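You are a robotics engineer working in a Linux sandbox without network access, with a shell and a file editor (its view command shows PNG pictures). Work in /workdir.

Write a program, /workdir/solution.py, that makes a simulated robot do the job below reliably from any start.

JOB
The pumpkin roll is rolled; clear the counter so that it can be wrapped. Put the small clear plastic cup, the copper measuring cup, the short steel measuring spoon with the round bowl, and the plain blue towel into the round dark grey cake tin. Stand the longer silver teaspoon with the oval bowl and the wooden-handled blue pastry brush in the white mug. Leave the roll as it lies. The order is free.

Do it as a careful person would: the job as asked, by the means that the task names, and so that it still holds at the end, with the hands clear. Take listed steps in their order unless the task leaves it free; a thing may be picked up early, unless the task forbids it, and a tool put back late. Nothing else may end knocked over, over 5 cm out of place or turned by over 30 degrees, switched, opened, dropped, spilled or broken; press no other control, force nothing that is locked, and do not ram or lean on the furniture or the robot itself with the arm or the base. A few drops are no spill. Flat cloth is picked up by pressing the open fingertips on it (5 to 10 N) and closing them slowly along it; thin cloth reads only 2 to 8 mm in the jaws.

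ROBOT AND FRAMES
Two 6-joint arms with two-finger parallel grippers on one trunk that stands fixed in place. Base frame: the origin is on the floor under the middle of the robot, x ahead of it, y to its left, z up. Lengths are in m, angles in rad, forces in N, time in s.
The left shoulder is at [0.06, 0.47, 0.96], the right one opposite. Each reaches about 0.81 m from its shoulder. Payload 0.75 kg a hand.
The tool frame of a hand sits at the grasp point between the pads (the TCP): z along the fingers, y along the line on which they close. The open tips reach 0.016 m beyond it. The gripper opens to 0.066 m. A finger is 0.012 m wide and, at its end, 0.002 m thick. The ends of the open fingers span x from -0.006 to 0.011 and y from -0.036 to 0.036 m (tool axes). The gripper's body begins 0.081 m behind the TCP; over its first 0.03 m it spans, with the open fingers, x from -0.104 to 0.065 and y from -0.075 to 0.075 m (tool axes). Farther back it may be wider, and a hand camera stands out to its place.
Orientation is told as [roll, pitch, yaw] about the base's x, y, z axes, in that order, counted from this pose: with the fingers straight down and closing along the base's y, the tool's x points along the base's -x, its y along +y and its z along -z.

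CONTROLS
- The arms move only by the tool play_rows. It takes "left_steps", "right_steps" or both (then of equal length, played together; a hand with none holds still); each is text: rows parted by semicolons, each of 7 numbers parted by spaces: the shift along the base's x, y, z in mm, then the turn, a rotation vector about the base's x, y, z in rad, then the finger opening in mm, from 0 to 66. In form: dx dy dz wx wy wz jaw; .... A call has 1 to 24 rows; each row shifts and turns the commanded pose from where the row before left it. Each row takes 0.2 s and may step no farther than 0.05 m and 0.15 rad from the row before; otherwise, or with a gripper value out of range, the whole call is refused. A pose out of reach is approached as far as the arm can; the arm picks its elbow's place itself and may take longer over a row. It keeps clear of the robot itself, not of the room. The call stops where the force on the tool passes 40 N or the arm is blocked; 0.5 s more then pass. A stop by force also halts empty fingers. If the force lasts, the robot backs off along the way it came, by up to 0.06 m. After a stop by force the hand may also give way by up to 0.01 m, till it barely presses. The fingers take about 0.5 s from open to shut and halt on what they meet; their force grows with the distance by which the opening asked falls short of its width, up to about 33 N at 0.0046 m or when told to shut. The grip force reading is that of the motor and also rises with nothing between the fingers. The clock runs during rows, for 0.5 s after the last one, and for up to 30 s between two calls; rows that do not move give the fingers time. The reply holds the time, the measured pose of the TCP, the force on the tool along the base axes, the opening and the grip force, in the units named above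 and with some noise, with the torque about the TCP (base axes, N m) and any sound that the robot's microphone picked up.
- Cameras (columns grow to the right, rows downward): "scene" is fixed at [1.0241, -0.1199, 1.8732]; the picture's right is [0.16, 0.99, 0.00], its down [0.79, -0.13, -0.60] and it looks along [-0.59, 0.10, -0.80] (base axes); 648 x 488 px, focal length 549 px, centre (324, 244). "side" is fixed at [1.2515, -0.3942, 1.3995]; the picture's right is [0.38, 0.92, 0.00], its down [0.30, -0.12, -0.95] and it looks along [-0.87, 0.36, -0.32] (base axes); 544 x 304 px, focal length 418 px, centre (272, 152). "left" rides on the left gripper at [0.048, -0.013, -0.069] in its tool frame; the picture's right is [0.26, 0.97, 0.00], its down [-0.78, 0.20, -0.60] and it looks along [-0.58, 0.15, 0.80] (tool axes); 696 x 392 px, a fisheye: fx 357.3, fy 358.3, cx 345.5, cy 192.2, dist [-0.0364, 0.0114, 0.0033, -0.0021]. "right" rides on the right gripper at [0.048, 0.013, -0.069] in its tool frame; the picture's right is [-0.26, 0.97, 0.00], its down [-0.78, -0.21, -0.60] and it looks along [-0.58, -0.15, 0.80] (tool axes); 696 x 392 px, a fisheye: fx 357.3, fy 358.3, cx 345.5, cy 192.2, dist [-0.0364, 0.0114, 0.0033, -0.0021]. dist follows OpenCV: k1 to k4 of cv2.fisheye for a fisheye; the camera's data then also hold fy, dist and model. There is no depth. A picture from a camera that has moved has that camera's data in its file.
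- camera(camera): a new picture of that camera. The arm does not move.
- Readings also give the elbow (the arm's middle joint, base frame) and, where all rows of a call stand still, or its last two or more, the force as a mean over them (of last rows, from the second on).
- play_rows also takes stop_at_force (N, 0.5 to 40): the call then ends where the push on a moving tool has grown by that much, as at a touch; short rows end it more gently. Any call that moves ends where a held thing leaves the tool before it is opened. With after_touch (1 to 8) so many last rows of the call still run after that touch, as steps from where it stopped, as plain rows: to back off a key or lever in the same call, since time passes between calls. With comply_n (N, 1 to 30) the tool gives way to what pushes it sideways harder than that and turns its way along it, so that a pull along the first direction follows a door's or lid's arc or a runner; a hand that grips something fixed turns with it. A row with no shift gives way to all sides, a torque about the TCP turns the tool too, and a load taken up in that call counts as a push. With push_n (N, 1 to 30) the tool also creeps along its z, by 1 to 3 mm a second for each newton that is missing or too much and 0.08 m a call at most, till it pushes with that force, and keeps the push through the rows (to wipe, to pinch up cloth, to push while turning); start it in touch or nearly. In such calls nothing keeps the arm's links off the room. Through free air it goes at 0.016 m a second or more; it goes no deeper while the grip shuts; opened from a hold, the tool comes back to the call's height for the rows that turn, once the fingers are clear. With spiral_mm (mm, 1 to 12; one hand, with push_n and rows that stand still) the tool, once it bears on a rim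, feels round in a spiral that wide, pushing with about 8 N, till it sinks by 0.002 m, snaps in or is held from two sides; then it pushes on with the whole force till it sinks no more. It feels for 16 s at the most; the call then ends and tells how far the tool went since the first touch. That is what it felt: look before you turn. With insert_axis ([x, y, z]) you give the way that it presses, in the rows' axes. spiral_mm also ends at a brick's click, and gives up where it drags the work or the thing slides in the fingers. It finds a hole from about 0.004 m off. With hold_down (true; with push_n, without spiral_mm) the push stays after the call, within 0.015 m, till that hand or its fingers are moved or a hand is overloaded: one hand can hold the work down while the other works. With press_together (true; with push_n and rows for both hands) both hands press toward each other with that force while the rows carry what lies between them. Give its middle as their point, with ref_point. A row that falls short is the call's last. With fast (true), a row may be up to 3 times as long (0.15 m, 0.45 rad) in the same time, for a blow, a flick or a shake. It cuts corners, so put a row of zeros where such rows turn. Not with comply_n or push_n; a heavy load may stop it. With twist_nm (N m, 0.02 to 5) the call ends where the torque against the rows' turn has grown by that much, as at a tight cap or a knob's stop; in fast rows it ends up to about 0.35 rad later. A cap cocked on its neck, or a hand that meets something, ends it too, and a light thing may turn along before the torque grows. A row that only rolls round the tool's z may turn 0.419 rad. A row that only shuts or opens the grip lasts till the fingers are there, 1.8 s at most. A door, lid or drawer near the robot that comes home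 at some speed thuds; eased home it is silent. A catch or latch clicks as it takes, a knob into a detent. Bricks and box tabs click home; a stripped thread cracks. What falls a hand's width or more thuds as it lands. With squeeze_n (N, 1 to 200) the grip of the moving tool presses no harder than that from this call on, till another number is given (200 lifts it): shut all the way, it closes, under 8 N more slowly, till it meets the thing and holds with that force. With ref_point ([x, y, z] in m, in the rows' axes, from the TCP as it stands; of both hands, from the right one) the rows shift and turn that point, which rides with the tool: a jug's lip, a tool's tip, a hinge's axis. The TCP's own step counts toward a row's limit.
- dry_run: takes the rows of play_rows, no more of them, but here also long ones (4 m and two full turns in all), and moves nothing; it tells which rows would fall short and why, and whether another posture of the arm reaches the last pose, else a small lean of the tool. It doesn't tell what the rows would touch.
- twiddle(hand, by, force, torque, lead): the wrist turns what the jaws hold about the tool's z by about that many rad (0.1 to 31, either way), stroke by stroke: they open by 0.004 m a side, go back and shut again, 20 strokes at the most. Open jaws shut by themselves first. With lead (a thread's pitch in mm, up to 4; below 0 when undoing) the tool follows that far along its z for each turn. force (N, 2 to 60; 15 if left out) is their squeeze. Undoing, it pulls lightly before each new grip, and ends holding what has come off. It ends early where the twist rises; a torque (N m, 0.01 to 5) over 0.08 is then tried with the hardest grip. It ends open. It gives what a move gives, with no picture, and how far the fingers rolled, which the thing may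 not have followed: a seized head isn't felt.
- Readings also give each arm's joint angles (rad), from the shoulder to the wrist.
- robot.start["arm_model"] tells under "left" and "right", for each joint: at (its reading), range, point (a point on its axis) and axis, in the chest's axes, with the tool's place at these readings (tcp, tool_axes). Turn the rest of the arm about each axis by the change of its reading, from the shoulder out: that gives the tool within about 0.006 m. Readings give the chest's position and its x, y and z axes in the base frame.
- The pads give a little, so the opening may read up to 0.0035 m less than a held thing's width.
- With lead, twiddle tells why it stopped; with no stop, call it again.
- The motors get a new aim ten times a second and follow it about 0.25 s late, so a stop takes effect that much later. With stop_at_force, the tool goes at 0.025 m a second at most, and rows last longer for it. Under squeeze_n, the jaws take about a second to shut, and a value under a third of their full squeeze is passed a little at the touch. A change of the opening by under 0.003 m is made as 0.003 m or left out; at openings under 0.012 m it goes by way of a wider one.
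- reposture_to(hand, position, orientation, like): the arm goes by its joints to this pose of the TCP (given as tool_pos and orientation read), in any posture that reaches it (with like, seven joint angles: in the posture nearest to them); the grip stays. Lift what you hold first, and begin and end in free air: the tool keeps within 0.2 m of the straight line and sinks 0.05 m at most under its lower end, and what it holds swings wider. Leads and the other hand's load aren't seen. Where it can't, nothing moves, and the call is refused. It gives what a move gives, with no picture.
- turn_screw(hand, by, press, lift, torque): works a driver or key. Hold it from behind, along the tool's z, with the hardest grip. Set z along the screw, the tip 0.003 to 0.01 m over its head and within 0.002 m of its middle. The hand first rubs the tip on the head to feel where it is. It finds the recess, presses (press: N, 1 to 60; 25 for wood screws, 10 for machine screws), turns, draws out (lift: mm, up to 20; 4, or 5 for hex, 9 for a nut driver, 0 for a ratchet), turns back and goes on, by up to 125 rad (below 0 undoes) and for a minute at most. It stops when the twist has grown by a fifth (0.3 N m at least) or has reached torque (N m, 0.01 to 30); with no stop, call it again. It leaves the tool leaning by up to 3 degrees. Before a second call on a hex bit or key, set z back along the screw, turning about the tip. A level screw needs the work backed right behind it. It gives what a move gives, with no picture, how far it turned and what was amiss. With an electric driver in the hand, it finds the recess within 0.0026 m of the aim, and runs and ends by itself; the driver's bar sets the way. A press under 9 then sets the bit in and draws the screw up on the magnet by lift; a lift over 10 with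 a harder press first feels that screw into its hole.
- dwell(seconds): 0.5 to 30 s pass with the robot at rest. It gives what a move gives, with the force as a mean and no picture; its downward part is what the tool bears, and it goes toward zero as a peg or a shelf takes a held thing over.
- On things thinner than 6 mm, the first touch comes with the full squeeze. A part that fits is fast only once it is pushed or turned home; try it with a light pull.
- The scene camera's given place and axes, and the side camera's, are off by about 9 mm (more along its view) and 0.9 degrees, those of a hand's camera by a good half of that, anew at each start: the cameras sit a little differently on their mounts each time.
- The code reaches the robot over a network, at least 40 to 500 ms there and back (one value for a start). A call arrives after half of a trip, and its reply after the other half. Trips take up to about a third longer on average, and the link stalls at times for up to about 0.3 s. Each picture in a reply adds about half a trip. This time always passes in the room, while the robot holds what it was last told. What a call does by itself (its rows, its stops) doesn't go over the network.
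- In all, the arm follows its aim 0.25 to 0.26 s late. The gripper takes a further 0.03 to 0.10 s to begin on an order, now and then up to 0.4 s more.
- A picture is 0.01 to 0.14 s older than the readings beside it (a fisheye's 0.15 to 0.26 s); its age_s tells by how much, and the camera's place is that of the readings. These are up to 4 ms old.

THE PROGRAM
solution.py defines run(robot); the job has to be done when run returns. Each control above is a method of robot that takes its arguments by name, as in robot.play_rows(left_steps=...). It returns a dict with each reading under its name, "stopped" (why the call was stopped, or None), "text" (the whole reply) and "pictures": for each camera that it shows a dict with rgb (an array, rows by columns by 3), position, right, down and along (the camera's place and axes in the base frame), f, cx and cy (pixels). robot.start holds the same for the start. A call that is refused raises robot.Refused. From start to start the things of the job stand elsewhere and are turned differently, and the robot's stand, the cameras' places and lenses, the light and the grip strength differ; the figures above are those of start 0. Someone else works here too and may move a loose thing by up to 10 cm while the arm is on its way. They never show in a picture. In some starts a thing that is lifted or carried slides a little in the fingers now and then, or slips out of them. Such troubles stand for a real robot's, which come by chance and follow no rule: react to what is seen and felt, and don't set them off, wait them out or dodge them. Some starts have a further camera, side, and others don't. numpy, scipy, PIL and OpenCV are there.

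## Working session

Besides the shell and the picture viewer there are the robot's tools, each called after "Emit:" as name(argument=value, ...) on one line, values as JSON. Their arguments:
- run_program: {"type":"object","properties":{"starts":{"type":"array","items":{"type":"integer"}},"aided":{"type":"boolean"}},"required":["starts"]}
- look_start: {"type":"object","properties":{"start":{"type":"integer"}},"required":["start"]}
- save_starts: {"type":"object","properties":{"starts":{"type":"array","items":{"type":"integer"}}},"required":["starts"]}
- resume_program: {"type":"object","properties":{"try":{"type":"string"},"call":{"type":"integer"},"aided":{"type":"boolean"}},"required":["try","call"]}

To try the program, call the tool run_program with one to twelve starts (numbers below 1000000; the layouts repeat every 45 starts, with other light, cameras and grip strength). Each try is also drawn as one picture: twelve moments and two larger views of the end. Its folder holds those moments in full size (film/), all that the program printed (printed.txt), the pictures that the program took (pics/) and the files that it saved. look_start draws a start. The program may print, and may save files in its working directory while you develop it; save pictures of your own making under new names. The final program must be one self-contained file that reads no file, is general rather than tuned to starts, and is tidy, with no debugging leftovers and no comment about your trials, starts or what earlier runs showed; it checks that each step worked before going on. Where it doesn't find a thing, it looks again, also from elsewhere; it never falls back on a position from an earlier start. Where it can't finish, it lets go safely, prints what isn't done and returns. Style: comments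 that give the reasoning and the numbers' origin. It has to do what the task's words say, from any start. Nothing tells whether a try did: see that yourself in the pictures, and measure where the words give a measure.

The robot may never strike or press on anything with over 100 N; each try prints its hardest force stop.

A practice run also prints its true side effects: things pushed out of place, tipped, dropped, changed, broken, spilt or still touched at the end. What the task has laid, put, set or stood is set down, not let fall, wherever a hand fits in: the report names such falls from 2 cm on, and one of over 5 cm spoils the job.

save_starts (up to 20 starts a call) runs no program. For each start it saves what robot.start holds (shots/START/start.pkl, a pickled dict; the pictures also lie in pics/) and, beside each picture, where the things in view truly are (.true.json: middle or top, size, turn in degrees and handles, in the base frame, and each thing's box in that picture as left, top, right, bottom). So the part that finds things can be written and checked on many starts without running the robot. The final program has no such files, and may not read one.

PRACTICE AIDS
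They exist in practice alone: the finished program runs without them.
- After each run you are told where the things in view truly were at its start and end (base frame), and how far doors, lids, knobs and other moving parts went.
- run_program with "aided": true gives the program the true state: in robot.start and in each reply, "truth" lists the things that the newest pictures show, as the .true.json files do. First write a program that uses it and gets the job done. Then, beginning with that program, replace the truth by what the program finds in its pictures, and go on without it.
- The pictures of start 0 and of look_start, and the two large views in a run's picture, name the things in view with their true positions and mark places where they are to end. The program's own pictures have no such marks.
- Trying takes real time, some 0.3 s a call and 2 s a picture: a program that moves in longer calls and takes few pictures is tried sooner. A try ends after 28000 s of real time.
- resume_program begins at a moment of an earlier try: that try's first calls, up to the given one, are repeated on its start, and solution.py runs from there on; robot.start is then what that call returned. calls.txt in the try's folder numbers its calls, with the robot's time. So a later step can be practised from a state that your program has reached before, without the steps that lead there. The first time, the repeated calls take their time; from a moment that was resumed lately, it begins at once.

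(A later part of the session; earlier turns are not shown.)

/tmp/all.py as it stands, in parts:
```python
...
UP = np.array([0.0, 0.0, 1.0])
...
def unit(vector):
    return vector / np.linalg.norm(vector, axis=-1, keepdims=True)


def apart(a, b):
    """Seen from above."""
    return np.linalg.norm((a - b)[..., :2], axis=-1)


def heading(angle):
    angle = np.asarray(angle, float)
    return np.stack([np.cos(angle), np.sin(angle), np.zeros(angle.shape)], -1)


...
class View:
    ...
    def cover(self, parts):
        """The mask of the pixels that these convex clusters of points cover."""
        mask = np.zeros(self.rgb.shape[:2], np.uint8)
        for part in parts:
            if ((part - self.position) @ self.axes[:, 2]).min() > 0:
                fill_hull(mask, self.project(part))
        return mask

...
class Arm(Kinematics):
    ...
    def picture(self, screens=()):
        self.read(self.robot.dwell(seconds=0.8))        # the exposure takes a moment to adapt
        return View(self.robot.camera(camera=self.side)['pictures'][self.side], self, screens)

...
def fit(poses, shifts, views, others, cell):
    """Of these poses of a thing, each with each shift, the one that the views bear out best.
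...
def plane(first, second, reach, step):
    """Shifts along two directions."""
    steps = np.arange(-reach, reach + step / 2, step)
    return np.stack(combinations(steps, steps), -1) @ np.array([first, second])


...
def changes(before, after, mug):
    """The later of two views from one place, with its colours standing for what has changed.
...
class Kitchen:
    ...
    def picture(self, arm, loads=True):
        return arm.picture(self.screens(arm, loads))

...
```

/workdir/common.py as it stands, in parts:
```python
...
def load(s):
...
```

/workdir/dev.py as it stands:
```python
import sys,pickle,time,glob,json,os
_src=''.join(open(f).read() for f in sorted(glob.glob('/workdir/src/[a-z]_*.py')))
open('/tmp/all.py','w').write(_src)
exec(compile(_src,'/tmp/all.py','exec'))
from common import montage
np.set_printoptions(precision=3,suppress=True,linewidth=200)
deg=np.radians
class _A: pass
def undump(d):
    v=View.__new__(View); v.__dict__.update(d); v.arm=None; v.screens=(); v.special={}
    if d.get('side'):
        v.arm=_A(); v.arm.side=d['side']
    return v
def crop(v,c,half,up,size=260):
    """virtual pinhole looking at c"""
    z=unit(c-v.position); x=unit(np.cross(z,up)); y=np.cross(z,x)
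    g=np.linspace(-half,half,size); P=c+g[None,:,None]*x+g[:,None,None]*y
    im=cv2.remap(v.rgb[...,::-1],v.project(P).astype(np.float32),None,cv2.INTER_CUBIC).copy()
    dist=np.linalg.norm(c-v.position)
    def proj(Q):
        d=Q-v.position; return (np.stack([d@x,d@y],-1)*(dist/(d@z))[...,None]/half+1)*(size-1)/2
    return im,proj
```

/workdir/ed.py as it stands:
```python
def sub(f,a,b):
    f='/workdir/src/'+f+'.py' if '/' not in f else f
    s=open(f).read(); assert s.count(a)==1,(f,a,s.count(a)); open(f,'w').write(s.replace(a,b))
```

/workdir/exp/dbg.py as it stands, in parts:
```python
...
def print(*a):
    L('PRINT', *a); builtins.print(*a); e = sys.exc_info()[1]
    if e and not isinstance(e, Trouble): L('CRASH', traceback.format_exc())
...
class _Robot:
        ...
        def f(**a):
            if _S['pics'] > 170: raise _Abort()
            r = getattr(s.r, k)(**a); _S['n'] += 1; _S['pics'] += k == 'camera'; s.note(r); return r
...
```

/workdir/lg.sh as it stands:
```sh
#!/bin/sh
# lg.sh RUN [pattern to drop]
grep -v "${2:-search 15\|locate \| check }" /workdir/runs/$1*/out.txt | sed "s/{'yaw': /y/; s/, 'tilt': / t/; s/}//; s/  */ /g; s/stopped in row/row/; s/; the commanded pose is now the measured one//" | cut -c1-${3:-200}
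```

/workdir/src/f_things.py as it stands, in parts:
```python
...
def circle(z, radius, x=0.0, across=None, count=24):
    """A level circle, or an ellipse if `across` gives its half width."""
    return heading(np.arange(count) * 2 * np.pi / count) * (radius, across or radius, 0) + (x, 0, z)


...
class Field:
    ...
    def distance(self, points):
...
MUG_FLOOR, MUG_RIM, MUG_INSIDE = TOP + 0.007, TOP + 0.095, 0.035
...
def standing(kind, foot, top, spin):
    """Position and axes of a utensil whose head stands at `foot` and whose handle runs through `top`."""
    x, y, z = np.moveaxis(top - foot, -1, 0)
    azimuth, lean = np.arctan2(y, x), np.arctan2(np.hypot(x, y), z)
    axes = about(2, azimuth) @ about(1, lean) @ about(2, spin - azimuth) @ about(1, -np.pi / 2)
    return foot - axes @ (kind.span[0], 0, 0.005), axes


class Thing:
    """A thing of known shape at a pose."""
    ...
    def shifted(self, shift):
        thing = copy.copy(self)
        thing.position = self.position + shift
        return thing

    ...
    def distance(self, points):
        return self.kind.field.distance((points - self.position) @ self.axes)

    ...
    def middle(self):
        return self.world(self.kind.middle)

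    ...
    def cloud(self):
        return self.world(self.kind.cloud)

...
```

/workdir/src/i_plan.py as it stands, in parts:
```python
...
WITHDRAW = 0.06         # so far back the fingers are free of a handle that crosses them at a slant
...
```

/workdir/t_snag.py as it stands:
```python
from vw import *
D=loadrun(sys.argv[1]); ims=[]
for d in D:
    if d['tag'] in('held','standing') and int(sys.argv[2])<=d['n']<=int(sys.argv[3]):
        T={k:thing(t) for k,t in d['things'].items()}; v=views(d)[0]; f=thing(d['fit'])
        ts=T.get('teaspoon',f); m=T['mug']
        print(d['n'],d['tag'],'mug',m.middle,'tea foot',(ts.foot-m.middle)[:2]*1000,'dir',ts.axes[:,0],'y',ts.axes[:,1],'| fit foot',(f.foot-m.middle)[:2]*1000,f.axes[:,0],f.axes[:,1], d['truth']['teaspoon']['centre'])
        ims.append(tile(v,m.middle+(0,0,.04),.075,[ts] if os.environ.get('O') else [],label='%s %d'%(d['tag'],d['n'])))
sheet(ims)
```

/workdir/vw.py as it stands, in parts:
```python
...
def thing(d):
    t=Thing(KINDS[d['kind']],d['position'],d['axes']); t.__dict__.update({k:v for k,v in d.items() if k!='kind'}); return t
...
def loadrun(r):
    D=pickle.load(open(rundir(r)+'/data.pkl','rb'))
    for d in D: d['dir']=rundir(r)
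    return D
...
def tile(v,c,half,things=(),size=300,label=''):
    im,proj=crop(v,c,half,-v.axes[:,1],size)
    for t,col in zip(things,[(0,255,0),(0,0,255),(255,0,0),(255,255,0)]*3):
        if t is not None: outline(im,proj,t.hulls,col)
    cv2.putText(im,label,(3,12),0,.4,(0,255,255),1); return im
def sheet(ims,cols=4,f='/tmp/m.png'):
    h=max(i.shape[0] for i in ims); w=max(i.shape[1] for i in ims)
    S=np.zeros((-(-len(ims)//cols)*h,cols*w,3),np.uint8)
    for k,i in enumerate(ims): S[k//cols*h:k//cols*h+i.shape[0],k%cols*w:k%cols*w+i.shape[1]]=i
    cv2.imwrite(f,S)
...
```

```bash
cd /workdir && O=1 python t_snag.py 037_start100 270 400; ./lg.sh 037_start100 'search \| check \|locate ' 190 | sed -n '/\[ *27[0-9]/,/\[ *36[0-9]/p' | head -40
```

```text
289 held mug [ 0.659 -0.123  0.958] tea foot [-11.978  -4.451] dir [-0.09   0.008  0.996] y [-0.258  0.966 -0.031] | fit foot [-11.978  -4.451] [-0.09   0.008  0.996] [-0.258  0.966 -0.031] [0.641, -0.123, 1.088]
299 standing mug [ 0.659 -0.123  0.958] tea foot [10.969 -6.86 ] dir [-0.997  0.077  0.   ] y [-0.077 -0.997  0.   ] | fit foot [-10.691   1.916] [-0.232 -0.072  0.97 ] [-0.008  0.997  0.072] [0.634, -0.128, 0.985]
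359 held mug [ 0.659 -0.123  0.958] tea foot [-10.691   1.916] dir [-0.232 -0.072  0.97 ] y [-0.008  0.997  0.072] | fit foot [6.807 2.442] [-0.139 -0.104  0.985] [-0.225  0.972  0.071] [0.68, -0.131, 0.98]
375 held mug [ 0.659 -0.123  0.958] tea foot [-10.691   1.916] dir [-0.232 -0.072  0.97 ] y [-0.008  0.997  0.072] | fit foot [-8.172  4.342] [-0.113 -0.125  0.986] [-0.171  0.98   0.105] [0.681, -0.13, 0.981]
393 held mug [ 0.659 -0.123  0.958] tea foot [-10.691   1.916] dir [-0.232 -0.072  0.97 ] y [-0.008  0.997  0.072] | fit foot [ 3.638 -7.667] [-0.145 -0.048  0.988] [-0.71  0.7  -0.07] [0.68, -0.132, 0.981]
[275 512s] reach miss [-0.1 -1.2 0.6] turn [-0.1 0.1 0. ] F [-14.2 -20.5 1.6]
[276 513s] shut opening 7.8 grip 23.9
[279 518s] lifted opening 7.8
[279 518s] drop tilt 61 roll -1 cost 1.2 open 31 [ 625.5 -130. 1047.7] lean 7 end 1
[285 532s] drop tilt 61 roll -1 cost 1.1 open 31 [ 625.9 -130.6 1047.9] lean 6 end 1
[289 536s] in hand teaspoon [ 644.5 -127.4 1039.2] sc 0.41 seen 1.03 shift [ 1.1 0. -1.2] turn [-0. 0.9 -0. ] TRUE@289 [ 641. -123. 1088.] y-10.0 t97 0s
[293 543s] reach miss [ 0.3 0.7 -5.4] turn [-0.4 0.7 0.1] F [3.8 4.3 6.2]
[293 543s] let go at opening 7.7
[299 550s] standing teaspoon [ 642.5 -122.7 939.2] sc 0.23 seen 0.68 [ 631.8 -126. 980.3] TRUE@299 [ 634. -128. 985.] y-1.0 t105 1s
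[299 550s] === stow pastry brush
[307 563s] direct inf None 1s
[310 572s] relay 5.9 ('left', 'tilt 42 roll 0 cost 1.0 open 38', 'pastry brush [513.1 116.4 915.5] yaw -92 rest 0') 13s
[317 597s] reach miss [-1.5 0. 1.2] turn [ 0.3 0.2 -0.1] F [-12.7 17.9 1.4]
[318 598s] shut opening 16.9 grip 24.1
[321 602s] lifted opening 16.9
[326 613s] reach miss [-0. 1. 0.6] turn [ 0.3 -0.3 -0.2] F [2. 0.3 5.3]
[326 613s] let go at opening 16.9
[328 616s] === stow pastry brush
[335 628s] direct 3.8 ('right', 'tilt 32 roll 0 cost 1.0 open 38', 'x 0.150', 'drop', 'tilt 66 roll 2 cost 2.8 open 41') 1s
[344 648s] reach miss [ 0.5 -1.1 1. ] turn [0.2 0.1 0.2] F [-7.1 -7.7 3.9]
[345 649s] shut opening 16.4 grip 24.1
[348 654s] lifted opening 16.4
[348 654s] drop tilt 66 roll 3 cost 2.6 open 41 [ 631.8 -142.6 1099.3] lean 10 end 1
[355 668s] drop tilt 67 roll 3 cost 2.5 open 41 [ 631.2 -141.1 1099.1] lean 10 end 1
[359 673s] in hand pastry brush [ 661.6 -123.5 1049.5] sc 0.46 seen 1.15 shift [ 0. 0. -0.] turn [ 0. 0. -0.] TRUE@359 [ 654. -127. 1124.] y37.0 t100 0s
[361 677s] reach miss [-2.1 -2.7 57.4] turn [ 0.8 -0.7 -0.2] F [16.6 13.9 9.3]
```

View /tmp/m.png

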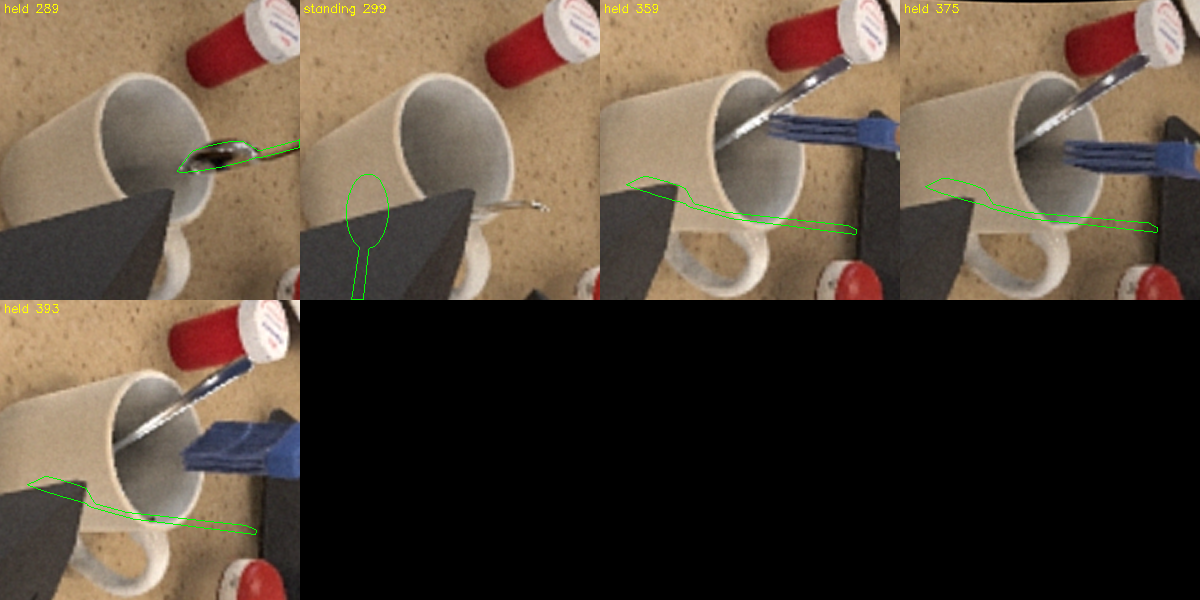

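```bash
cd /workdir && cat > t_snag4.py <<'EOF'
from vw import *
for r in sorted(glob.glob('runs/0[23]*')):
    if not os.path.exists(r+'/data.pkl') or int(r[5:8])<26: continue
    D=pickle.load(open(r+'/data.pkl','rb'))
    H=[d for d in D if d['tag']=='held' and d['fit']['kind']=='teaspoon']; S=[d for d in D if d['tag']=='standing' and d['fit']['kind']=='teaspoon']
    B=[d for d in D if d['tag']=='held' and d['fit']['kind']=='pastry brush' and 'teaspoon' in d['stowed']]
    if not(H and S and B): continue
    h,s,b=H[-1],S[-1],B[0]
    m=thing(s['things']['mug']).middle; f=thing(h['fit']); side=[k for k,a in h['arms'].items() if a['held']][0]; ax=h['arms'][side]['pose'][1]
    u=unit(ax[:,2]*(1,1,0)); v=np.cross(UP,u); uv=lambda p:np.array([p@u,p@v])
    foot=f.foot-m; 
    def st(d):
        t=d['truth']['teaspoon']; c=np.array(t['centre'])-thing(d['things']['mug']).middle*(1,1,0); return '%4.0f %4.0f z%3.0f t%3d'%(*uv(c)*1000,c[2]*1000,t['tilt'])
    bs=[k for k,a in b['arms'].items() if a['held']][0]; bu=unit(b['arms'][bs]['pose'][1][:,2]*(1,1,0))
    ch=np.linalg.norm(np.array(s['truth']['teaspoon']['centre'])-b['truth']['teaspoon']['centre'])*1000
    print('%-14s %-5s az %4.0f face %5.2f | foot %4.0f %4.0f lean %5.2f %5.2f | first %s | later %s | moved %2.0f dn %3d| brush %s az %4.0f'%(r[5:],side,np.degrees(np.arctan2(u[1],u[0])),f.axes[:,2]@u,*uv(foot)*1000,*uv(f.axes[:,0]),st(s),st(b),ch,b['n']-s['n'],bs,np.degrees(np.arctan2(bu[1],bu[0]))))
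EOF
python t_snag4.py | sort -k11,11n
```

```text
026_start12    right az   18 face -0.99 | foot   11   -5 lean -0.09 -0.22 | first    3  -20 z985 t 92 | later    3  -20 z985 t 92 | moved  0 dn  53| brush right az   10
026_start18    right az   52 face -0.99 | foot    8    2 lean  0.15 -0.01 | first   28   -1 z984 t 74 | later   28   -1 z984 t 74 | moved  0 dn  49| brush right az   52
026_start27    left  az  -69 face -0.99 | foot    8    3 lean  0.16 -0.01 | first   29    4 z983 t 73 | later   29    4 z983 t 73 | moved  0 dn  30| brush left az  -84
026_start29    right az   58 face -0.99 | foot    7   -1 lean  0.16 -0.01 | first   26   -1 z983 t 73 | later   26   -1 z983 t 73 | moved  0 dn  49| brush right az  -35
026_start30    right az   43 face -0.98 | foot    7    9 lean -0.16  0.19 | first  -23   16 z981 t117 | later  -23   16 z981 t117 | moved  0 dn  56| brush right az   25
027_start0     left  az  -67 face -1.00 | foot  -21   -0 lean  0.05 -0.14 | first    9  -10 z978 t 70 | later    9  -10 z978 t 70 | moved  0 dn  56| brush right az   18
027_start20    right az  -18 face -0.99 | foot    8    1 lean  0.12 -0.01 | first   29    6 z984 t 76 | later   29    6 z984 t 76 | moved  0 dn  28| brush right az  -19
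027_start23    left  az  -20 face -1.00 | foot  -11    1 lean -0.10  0.02 | first  -18    1 z987 t 95 | later  -18    1 z987 t 95 | moved  0 dn  27| brush left az  -65
027_start24    left  az  -74 face -1.00 | foot  -19   -0 lean  0.08 -0.17 | first    9  -11 z977 t 68 | later    9  -11 z977 t 68 | moved  0 dn  56| brush right az   -3
027_start30    right az   32 face -0.99 | foot  -14    4 lean -0.14 -0.02 | first  -33    7 z985 t105 | later  -18    7 z987 t 95 | moved 15 dn  59| brush right az   32
027_start32    left  az  -22 face -0.99 | foot   11   -1 lean  0.13  0.01 | first   29    1 z984 t 76 | later   29    1 z984 t 76 | moved  0 dn  50| brush left az  -20
027_start36    right az   24 face -0.99 | foot  -10    5 lean -0.14 -0.04 | first  -33    5 z985 t106 | later   15    1 z980 t 65 | moved 48 dn  57| brush right az   18
033_start1     right az   28 face -0.99 | foot   14    3 lean  0.09 -0.10 | first   22  -13 z984 t 77 | later   22  -13 z984 t 77 | moved  0 dn  57| brush right az    6
033_start25    left  az  -26 face -1.00 | foot  -14   -2 lean -0.07 -0.00 | first  -31   -3 z986 t103 | later  -31   -3 z986 t103 | moved  0 dn  56| brush right az   17
033_start26    left  az  -68 face -0.99 | foot  -10    5 lean -0.15 -0.03 | first  -29    5 z985 t106 | later  -29    5 z985 t106 | moved  0 dn  56| brush right az   84
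033_start28    right az    5 face -0.99 | foot  -13    1 lean -0.10  0.00 | first  -21    3 z987 t 95 | later  -21    3 z987 t 95 | moved  0 dn  57| brush right az   -3
033_start33    right az   -3 face -0.99 | foot    5   -0 lean  0.14  0.01 | first   26    1 z983 t 74 | later   26    1 z983 t 74 | moved  0 dn  28| brush right az  -21
033_start37    right az   26 face -0.99 | foot    9   -1 lean  0.13  0.06 | first   31    4 z984 t 76 | later   31    4 z984 t 76 | moved  0 dn  31| brush right az   61
033_start38    right az   59 face -0.99 | foot    8   -3 lean  0.14  0.02 | first   34    1 z985 t 77 | later   34    1 z985 t 77 | moved  0 dn  29| brush right az   -1
033_start39    right az   14 face -0.99 | foot    8    0 lean  0.14  0.02 | first   27    3 z984 t 74 | later   27    3 z984 t 74 | moved  0 dn  29| brush right az   -8
034_start21    right az    7 face -0.99 | foot   -9   -6 lean -0.13  0.03 | first   17    0 z979 t 67 | later   17    0 z979 t 67 | moved  0 dn  60| brush right az   46
034_start24    left  az  -75 face -1.00 | foot  -19   -1 lean  0.05 -0.18 | first   14   -0 z977 t 61 | later   14   -0 z977 t 61 | moved  0 dn  58| brush right az   21
034_start28    right az   44 face -1.00 | foot   -9    2 lean -0.10  0.00 | first  -19    3 z987 t 95 | later  -19    3 z987 t 95 | moved  0 dn  58| brush right az   53
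034_start31    left  az  -28 face -1.00 | foot  -18   -1 lean  0.08  0.21 | first   10    2 z978 t 70 | later    8    4 z978 t 70 | moved  0 dn 108| brush right az   67
034_start39    right az    3 face -0.99 | foot    7   -3 lean  0.13  0.03 | first   27    2 z984 t 75 | later   27    2 z984 t 75 | moved  0 dn  29| brush right az   -4
034_start6     right az   11 face -0.99 | foot   12    2 lean  0.11 -0.07 | first   34   -8 z985 t 78 | later   34   -8 z985 t 78 | moved  0 dn  29| brush right az  -13
035_start21    right az   38 face -0.99 | foot  -10    3 lean -0.13 -0.01 | first  -30    2 z986 t103 | later  -30    2 z986 t103 | moved  0 dn  50| brush right az   47
035_start30    right az   27 face -0.97 | foot   -2    9 lean -0.24 -0.10 | first  -30   -0 z983 t112 | later  -13   -6 z973 t129 | moved 21 dn  66| brush right az   25
036_start100   right az   49 face -0.99 | foot  -10    3 lean -0.11 -0.02 | first  -24    3 z985 t107 | later   26   -0 z980 t 66 | moved 50 dn  60| brush right az   44
036_start101   right az   10 face -0.99 | foot  -10   -1 lean -0.10  0.02 | first  -33   -5 z985 t106 | later   15   -3 z980 t 66 | moved 48 dn  33| brush right az   15
036_start102   right az   46 face -0.99 | foot   -9   -6 lean -0.13  0.02 | first  -31    2 z985 t104 | later  -31    2 z985 t104 | moved  0 dn  56| brush right az   53
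036_start103   right az    4 face -0.99 | foot  -10    2 lean -0.10 -0.01 | first  -32   -7 z985 t105 | later   18   -5 z980 t 67 | moved 50 dn  59| brush right az   11
036_start104   left  az  -67 face -0.99 | foot  -10    5 lean -0.11 -0.02 | first  -30    4 z985 t104 | later  -30    4 z985 t104 | moved  0 dn  57| brush left az  -68
036_start111   right az    8 face -0.99 | foot   -8   -3 lean -0.13  0.02 | first  -30   -1 z985 t104 | later  -30   -1 z985 t104 | moved  0 dn  97| brush right az   41
037_start100   right az   14 face -1.00 | foot  -13   -1 lean -0.09  0.03 | first  -25    1 z985 t105 | later   18  -13 z980 t 70 | moved 46 dn  60| brush right az   15
037_start105   right az   70 face -0.98 | foot   12   -4 lean  0.18 -0.07 | first  -16  -10 z981 t108 | later  -16  -10 z981 t108 | moved  0 dn  31| brush right az   60
037_start106   right az   40 face -0.99 | foot   13   -2 lean  0.12  0.03 | first   22    4 z984 t 75 | later   22    4 z984 t 75 | moved  0 dn  59| brush right az   60
037_start108   right az  -26 face -0.99 | foot   10    1 lean  0.14  0.01 | first   25    4 z984 t 74 | later   25    4 z984 t 74 | moved  0 dn  23| brush right az  -48
037_start109   right az  -19 face -0.98 | foot  -26    1 lean  0.18 -0.21 | first   14    3 z975 t 59 | later   14    3 z975 t 59 | moved  0 dn  52| brush right az   79
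037_start156   right az   36 face -0.99 | foot   -9    3 lean -0.13 -0.03 | first  -29    2 z984 t108 | later  -29    2 z984 t108 | moved  0 dn 249| brush right az   45
```

```bash
cd /workdir && cat src/c_cam.py | sed -n 1,135p; cat dev.py | head -60
```

```text
# ---------------------------------------------------------------- pictures

class View:
    """One picture with its lens and, after calibration, its true pose. `arm` carries the camera;
    `screens` are hulls of what stood in its way."""

    def __init__(self, picture, arm=None, screens=()):
        self.rgb, self.screens = picture['rgb'], screens
        self.focal = np.array([picture['f'], picture.get('fy', picture['f'])])
        self.centre = np.array([picture['cx'], picture['cy']])
        self.dist = np.array(picture['dist']) if picture.get('model') == 'fisheye' else None
        u, _, vt = np.linalg.svd(np.array([picture['right'], picture['down'], picture['along']]).T)
        self.mount = np.array(picture['position'], float), u @ vt
        self.arm = arm
        if arm:
            self.q, self.opening = arm.q.copy(), arm.opening
            tcp, axes = arm.nominal(self.q)
            self.mount = (self.mount[0] - tcp) @ axes, axes.T @ self.mount[1]
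        self.nudge = np.zeros(6)        # shift and turn of this one picture
        self.special = {}               # pictures of colours that are told in another way than usual
        self.place()

    def pose_with(self, errors):
        position, axes = self.mount
        if self.arm:
            _, _, tcp, tool = self.arm.chain(self.q, errors)
            position, axes = tcp + tool @ (position + errors[12:15]), tool @ rot(errors[15:]) @ axes
        return position + self.nudge[:3], rot(self.nudge[3:]) @ axes

    def place(self):
        self.position, self.axes = self.pose_with(self.arm.errors if self.arm else None)

    def stretch(self, angle):
        """The fisheye's radius in the picture over the angle off its axis."""
        a, k = np.minimum(angle, 1.4) ** 2, self.dist
        return 1 + a * (k[0] + a * (k[1] + a * (k[2] + a * k[3])))

    def project(self, points):
        p = (points - self.position) @ self.axes
        if self.dist is None:
            return p[..., :2] / np.maximum(p[..., 2:], 1e-3) * self.focal + self.centre
        radius = np.hypot(p[..., :1], p[..., 1:2]) + 1e-12
        angle = np.arctan2(radius, p[..., 2:])
        return p[..., :2] * (angle * self.stretch(angle) / radius) * self.focal + self.centre

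    def rays(self, pixels):
        """Unit directions in the camera's own axes."""
        p = (pixels - self.centre) / self.focal
        if self.dist is None:
            return unit(np.concatenate([p, np.ones_like(p[..., :1])], -1))
        radius = np.linalg.norm(p, axis=-1, keepdims=True) + 1e-12
        angle = radius
        for _ in range(6):
            angle = radius / self.stretch(angle)
        return np.concatenate([p * np.sin(angle) / radius, np.cos(angle)], -1)

    def cover(self, parts):
        """The mask of the pixels that these convex clusters of points cover."""
        mask = np.zeros(self.rgb.shape[:2], np.uint8)
        for part in parts:
            if ((part - self.position) @ self.axes[:, 2]).min() > 0:
                fill_hull(mask, self.project(part))
        return mask

    @cached_property
    def shades(self):
        return shades(self)

    def colour(self, name):
        """A picture of how well each pixel has this colour, from 0 to 1."""
        return self.special[name] if name in self.special else COLOURS[name](*self.shades)

    @cached_property
    def clear(self):
        return self.unblocked() & (1 - self.cover(self.screens))

    def unblocked(self):
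        """The mask of the pixels that show the room, not the hand's own fingers."""
        mask = np.zeros(self.rgb.shape[:2], np.uint8)
        if self.arm:
            tcp, axes = self.arm.pose(self.q)
            fingers = tcp + finger_points(self.opening, np.linspace(.016, -.072, 23)) @ axes.T
            mask = self.cover(finger[i:i + 2].reshape(-1, 3) for i in range(22)
                              for finger in fingers.reshape(2, 23, 6, 3))
            # The lens leaves the corners black.
            mask |= cv2.circle(np.ones_like(mask), tuple(self.centre.astype(int)), 365, 0, -1)
        return cv2.erode(1 - mask, np.ones((11, 11)), borderValue=0)


def fill_hull(image, pixels, value=1):
    corners = np.round(np.clip(pixels, -4000, 4000) * 16).astype(np.int32)
    cv2.fillConvexPoly(image, cv2.convexHull(corners), value, cv2.LINE_8, 4)


class Grid:
    """A map of part of the counter from above: rows run along x, columns along y."""

    COARSE = 8      # pixel places are smooth, so they are worked out for every eighth cell only

    def __init__(self, low, high, cell=0.001):
        self.low, self.cell = np.array(low[:2], float), cell
        size = (np.array(high[:2]) - self.low) / cell / self.COARSE
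        self.shape = tuple(int(n) * self.COARSE for n in np.ceil(size))

    def points(self, z=TOP, every=1):
        x, y = (self.low[i] + (np.arange(0, self.shape[i], every) + (every - 1) / 2) * self.cell
                for i in (0, 1))
        return np.stack(np.broadcast_arrays(x[:, None], y[None], z), -1)

    def at(self, index, z=TOP):
        xy = self.low + np.asarray(index) * self.cell
        return np.concatenate([xy, np.full(xy.shape[:-1] + (1,), z)], -1)

    def index(self, points):
        return (points[..., :2] - self.low) / self.cell

    def enlarge(self, coarse):
        return cv2.resize(coarse.astype(np.float32), self.shape[::-1])

    def pixels(self, view, z=TOP):
        return self.enlarge(view.project(self.points(z, self.COARSE)))

    def footprint(self, view, z=TOP):
        """The length on the counter that one pixel of the view covers."""
        square = ((self.points(z, self.COARSE) - view.position) ** 2).sum(-1)
        return self.enlarge(square / max(view.position[2] - z, 0.01) / view.focal[0])


def blur(image, sigma):
    return cv2.GaussianBlur(image, (0, 0), sigma)


def masked_blur(image, mask, sigma):
    return blur(image * mask, sigma) / (blur(mask, sigma) + 1e-4)
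import sys,pickle,time,glob,json,os
_src=''.join(open(f).read() for f in sorted(glob.glob('/workdir/src/[a-z]_*.py')))
open('/tmp/all.py','w').write(_src)
exec(compile(_src,'/tmp/all.py','exec'))
from common import montage
np.set_printoptions(precision=3,suppress=True,linewidth=200)
deg=np.radians
class _A: pass
def undump(d):
    v=View.__new__(View); v.__dict__.update(d); v.arm=None; v.screens=(); v.special={}
    if d.get('side'):
        v.arm=_A(); v.arm.side=d['side']
    return v
def crop(v,c,half,up,size=260):
    """virtual pinhole looking at c"""
    z=unit(c-v.position); x=unit(np.cross(z,up)); y=np.cross(z,x)
    g=np.linspace(-half,half,size); P=c+g[None,:,None]*x+g[:,None,None]*y
    im=cv2.remap(v.rgb[...,::-1],v.project(P).astype(np.float32),None,cv2.INTER_CUBIC).copy()
    dist=np.linalg.norm(c-v.position)
    def proj(Q):
        d=Q-v.position; return (np.stack([d@x,d@y],-1)*(dist/(d@z))[...,None]/half+1)*(size-1)/2
    return im,proj
```

```bash
cd /workdir && python - <<'EOF'
from ed import sub
sub('g_see', '''def colour_map(colour, views, others, grid, height):''', '''def refit_standing(thing, mug, views):
    """How the teaspoon stands in the mug by now: it may have crept round the rim or been nudged.
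    It shows as what changes when a median over 25 mm wipes all that is thin from the picture."""
    def thin(view):
        wiped, size = copy.copy(view), 0.025 * view.focal[0] / np.linalg.norm(view.position - rim)
        wiped.rgb = cv2.medianBlur(view.rgb, int(size) | 1)
        view = changes(wiped, view, mug)
        outer, inner = (view.cover([rim + circle(0, MUG_INSIDE + more)]) for more in (0.006, -0.002))
        view.clear = view.clear & (1 - outer + inner)
        return view

    kind, rim = thing.kind, np.r_[mug.middle[:2], MUG_RIM]
    views, shifts = [thin(view) for view in views], plane(*np.eye(3)[:2], 0.005, 0.001)
    feet = np.vstack([circle(0, 0.01, count=5), circle(0, 0.023, count=12)]) + (*rim[:2], MUG_FLOOR)
    poses = [Thing(kind, *standing(kind, foot, rim + 0.031 * heading(way), way + spin))
             for foot in feet for way in np.arange(0, 6.28, 0.2) for spin in (0, np.pi / 2, np.pi)]
    best, before = fit(poses, shifts, views, (), 0.001), fit([thing], shifts, views, (), 0.001)
    return best, before


def colour_map(colour, views, others, grid, height):''')
EOF
cat > t_re.py <<'EOF'
from vw import *
import json
def befores(d):
    e=dict(d); e['views']=[dict(v,n=v['before']) for v in d['views']]; return views(e)
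ims=[]; sel=sys.argv[1:]
for r in sorted(glob.glob('runs/0[23]*')):
    if not os.path.exists(r+'/data.pkl') or int(r[5:8])<33: continue
    if sel and r[5:] not in sel: continue
    D=loadrun(r[5:]+('' if len(glob.glob(r+'*'))==1 else '/.'))
    H=[d for d in D if d['tag']=='held' and d['fit']['kind']=='pastry brush' and 'teaspoon' in d['stowed']]
    seen=set()
    for d in H:
        if d['views'][0]['before'] in seen or len(seen)>1: continue
        seen.add(d['views'][0]['before'])
        V=befores(d); ts=thing(d['things']['teaspoon']); m=thing(d['things']['mug']); c=np.array(d['truth']['teaspoon']['centre'])
        bb=lambda t:(t.cloud.min(0)+t.cloud.max(0))/2
        t0=time.time(); best,old=refit_standing(ts,m,V); dt=time.time()-t0
        bs,os_=refit_standing(ts,m,V[-1:])
        print('%-14s %3d nv %d old off %2.0f sc %.2f | new off %2.0f dz %2.0f sc %.2f seen %.2f | scene: old %.2f new off %2.0f sc %.2f  %.0fs'%(r[5:],d['n'],len(V),1000*apart(bb(ts),c),old.score,1000*apart(bb(best),c),1000*(bb(best)-c)[2],best.score,best.seen,os_.score,1000*apart(bb(bs),c),bs.score,dt),flush=True)
        if sel: ims+=[tile(v,m.middle+(0,0,.04),.075,[best,ts],label='%s %d'%(r[5:],d['n'])) for v in V]
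if ims: sheet(ims)
EOF
python t_re.py
```

```text
033_start1     270 nv 2 old off  8 sc 0.14 | new off 16 dz -0 sc 0.45 seen 0.44 | scene: old 0.10 new off 12 sc 0.25  3s
033_start25    249 nv 2 old off  9 sc 0.16 | new off 19 dz -5 sc 0.21 seen 0.51 | scene: old 0.17 new off  9 sc 0.23  2s
033_start26    267 nv 2 old off  5 sc 0.25 | new off 15 dz -3 sc 0.35 seen 0.23 | scene: old 0.15 new off 16 sc 0.19  3s
033_start28    425 nv 2 old off  9 sc 0.25 | new off  1 dz -2 sc 0.21 seen 0.14 | scene: old 0.23 new off 24 sc 0.24  3s
033_start33    238 nv 2 old off  7 sc 0.24 | new off  3 dz  3 sc 0.29 seen 0.53 | scene: old 0.09 new off  7 sc 0.26  3s
033_start37    252 nv 2 old off  2 sc 0.15 | new off 24 dz  1 sc 0.18 seen 0.44 | scene: old 0.17 new off 18 sc 0.23  3s
033_start38    234 nv 2 old off  4 sc 0.16 | new off 15 dz -2 sc 0.15 seen 0.35 | scene: old 0.11 new off 27 sc 0.16  3s
033_start39    243 nv 2 old off  7 sc 0.23 | new off 10 dz -3 sc 0.20 seen 0.53 | scene: old 0.24 new off 13 sc 0.27  3s
034_start21    275 nv 1 old off 29 sc 0.05 | new off 36 dz  3 sc 0.18 seen 0.15 | scene: old 0.05 new off 36 sc 0.18  2s
034_start24    245 nv 2 old off  8 sc 0.15 | new off  8 dz  1 sc 0.26 seen 0.47 | scene: old 0.03 new off 33 sc 0.11  4s
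034_start28    270 nv 2 old off 13 sc 0.18 | new off  3 dz -5 sc 0.30 seen 0.42 | scene: old 0.00 new off 27 sc 0.03  3s
034_start31    291 nv 2 old off 11 sc 0.12 | new off 14 dz -1 sc 0.26 seen 0.17 | scene: old 0.03 new off  5 sc 0.05  4s
034_start31    307 nv 2 old off 10 sc 0.11 | new off 10 dz  2 sc 0.33 seen 0.22 | scene: old 0.00 new off 21 sc 0.00  3s
034_start39    275 nv 2 old off  4 sc 0.21 | new off  9 dz -0 sc 0.32 seen 0.56 | scene: old 0.15 new off 33 sc 0.28  2s
034_start6     288 nv 2 old off 12 sc 0.10 | new off 10 dz -5 sc 0.23 seen 0.30 | scene: old 0.02 new off 26 sc 0.29  2s
035_start21    449 nv 1 old off  9 sc 0.11 | new off 47 dz -1 sc 0.13 seen 0.10 | scene: old 0.11 new off 47 sc 0.13  1s
035_start30    308 nv 2 old off  8 sc 0.05 | new off 17 dz 13 sc 0.26 seen 0.68 | scene: old 0.04 new off 40 sc 0.23  2s
036_start100   319 nv 2 old off 52 sc 0.14 | new off  9 dz  1 sc 0.20 seen 0.35 | scene: old 0.08 new off 19 sc 0.25  3s
036_start100   337 nv 2 old off 55 sc 0.04 | new off 14 dz  4 sc 0.24 seen 0.43 | scene: old 0.05 new off  9 sc 0.23  2s
036_start101   249 nv 2 old off 41 sc 0.17 | new off 13 dz  5 sc 0.23 seen 0.45 | scene: old 0.16 new off  8 sc 0.28  2s
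036_start102   335 nv 2 old off  7 sc 0.08 | new off 39 dz -7 sc 0.29 seen 0.30 | scene: old 0.11 new off 15 sc 0.17  2s
036_start103   273 nv 2 old off 44 sc 0.16 | new off  5 dz -1 sc 0.18 seen 0.44 | scene: old 0.10 new off 37 sc 0.19  2s
036_start103   294 nv 2 old off 49 sc 0.04 | new off 14 dz -7 sc 0.30 seen 0.32 | scene: old 0.04 new off 17 sc 0.20  2s
036_start104   243 nv 2 old off  8 sc 0.22 | new off 13 dz -3 sc 0.25 seen 0.30 | scene: old 0.07 new off 20 sc 0.11  3s
036_start111   511 nv 1 old off  6 sc 0.11 | new off 46 dz -3 sc 0.20 seen 0.20 | scene: old 0.11 new off 46 sc 0.20  1s
037_start100   359 nv 2 old off 47 sc 0.18 | new off 53 dz  7 sc 0.21 seen 0.50 | scene: old 0.14 new off 10 sc 0.22  3s
037_start100   375 nv 2 old off 48 sc 0.03 | new off  4 dz  1 sc 0.27 seen 0.60 | scene: old 0.02 new off 11 sc 0.31  3s
037_start105   315 nv 2 old off 43 sc 0.11 | new off 12 dz  1 sc 0.21 seen 0.58 | scene: old 0.08 new off 23 sc 0.46  2s
037_start105   333 nv 2 old off  8 sc 0.08 | new off 10 dz -3 sc 0.18 seen 0.21 | scene: old 0.05 new off 33 sc 0.29  2s
037_start106   269 nv 2 old off 10 sc 0.26 | new off  3 dz -3 sc 0.30 seen 0.68 | scene: old 0.15 new off 13 sc 0.22  2s
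037_start108   285 nv 1 old off  5 sc 0.20 | new off  8 dz -7 sc 0.17 seen 0.13 | scene: old 0.20 new off  8 sc 0.17  1s
037_start109   238 nv 1 old off  2 sc 0.05 | new off 26 dz  2 sc 0.23 seen 0.07 | scene: old 0.05 new off 26 sc 0.23  1s
037_start156   411 nv 1 old off  3 sc 0.09 | new off 17 dz -6 sc 0.20 seen 0.28 | scene: old 0.09 new off 17 sc 0.20  1s
037_start156   421 nv 1 old off  4 sc 0.08 | new off 19 dz -6 sc 0.21 seen 0.27 | scene: old 0.08 new off 19 sc 0.21  1s
```

```bash
cd /workdir && python t_re.py 037_start100 036_start102 033_start37 033_start38 036_start111 037_start109 >/dev/null
```

```text
(no output)
```

View /tmp/m.png

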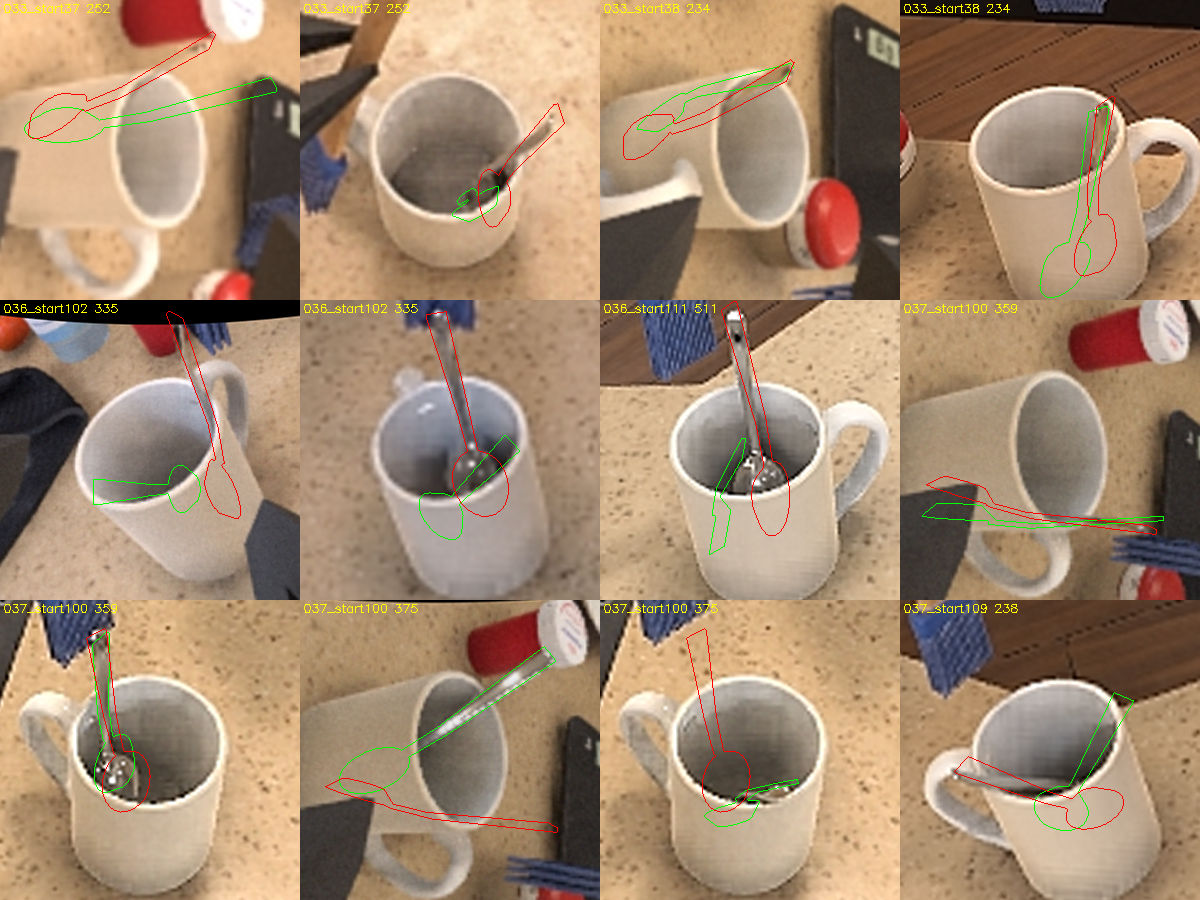

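```bash
cd /workdir && python t_re.py 036_start100 036_start101 036_start103 037_start105 >/dev/null; cat > t_snag5.py <<'EOF'
from vw import *
for r in sorted(glob.glob('runs/0[23]*')):
    if not os.path.exists(r+'/data.pkl') or int(r[5:8])<27: continue
    D=pickle.load(open(r+'/data.pkl','rb'))
    S=[d for d in D if d['tag']=='standing' and d['fit']['kind']=='teaspoon']
    B=[d for d in D if d['tag']=='held' and d['fit']['kind']=='pastry brush' and 'teaspoon' in d['stowed']]
    if not(S and B): continue
    s,b=S[-1],B[0]; ts=thing(b['things']['teaspoon']); f=thing(b['fit'])
    ax=[a for a in b['arms'].values() if a['held']][0]['pose'][1]
    g=[1000*f.shifted(-k*WITHDRAW*ax[:,2]).distance(ts.cloud).min() for k in np.linspace(1,0,7)]
    ch=np.linalg.norm(np.array(s['truth']['teaspoon']['centre'])-b['truth']['teaspoon']['centre'])*1000
    print('%-14s moved %2.0f gaps withdrawn->hover'%(r[5:],ch),np.round(g))
EOF
python t_snag5.py | sort -k3,3n | tail -22
```

```text
034_start21    moved  0 gaps withdrawn->hover [31. 21. 11.  2.  0.  0.  2.]
034_start24    moved  0 gaps withdrawn->hover [59. 52. 45. 38. 32. 26. 20.]
034_start28    moved  0 gaps withdrawn->hover [19. 11.  3.  2.  0.  7. 15.]
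034_start31    moved  0 gaps withdrawn->hover [70. 66. 57. 49. 40. 31. 22.]
034_start39    moved  0 gaps withdrawn->hover [70. 70. 70. 65. 55. 46. 36.]
034_start6     moved  0 gaps withdrawn->hover [70. 70. 70. 63. 54. 44. 35.]
035_start21    moved  0 gaps withdrawn->hover [15.  6.  0.  0.  4. 13. 23.]
036_start102   moved  0 gaps withdrawn->hover [ 0.  0.  7. 16. 25. 34. 43.]
036_start104   moved  0 gaps withdrawn->hover [ 3.  0.  0.  8. 17. 27. 37.]
036_start111   moved  0 gaps withdrawn->hover [ 2.  1.  1. 10. 18. 27. 36.]
037_start105   moved  0 gaps withdrawn->hover [70. 70. 69. 59. 49. 40. 30.]
037_start106   moved  0 gaps withdrawn->hover [70. 70. 70. 68. 58. 48. 38.]
037_start108   moved  0 gaps withdrawn->hover [70. 70. 70. 63. 53. 44. 34.]
037_start109   moved  0 gaps withdrawn->hover [45. 37. 28. 21. 17. 16. 16.]
037_start156   moved  0 gaps withdrawn->hover [10.  1.  0.  0.  1.  7. 16.]
027_start30    moved 15 gaps withdrawn->hover [ 0.  0.  2. 10. 17. 24. 32.]
035_start30    moved 21 gaps withdrawn->hover [ 3.  3.  8. 14. 20. 26. 32.]
037_start100   moved 46 gaps withdrawn->hover [ 1.  2.  2. 11. 19. 27. 36.]
027_start36    moved 48 gaps withdrawn->hover [ 1.  2.  2. 12. 21. 30. 39.]
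036_start101   moved 48 gaps withdrawn->hover [ 0.  0.  7. 16. 24. 33. 41.]
036_start100   moved 50 gaps withdrawn->hover [ 0.  0.  3. 12. 20. 28. 36.]
036_start103   moved 50 gaps withdrawn->hover [11. 18. 26. 33. 40. 47. 55.]
```

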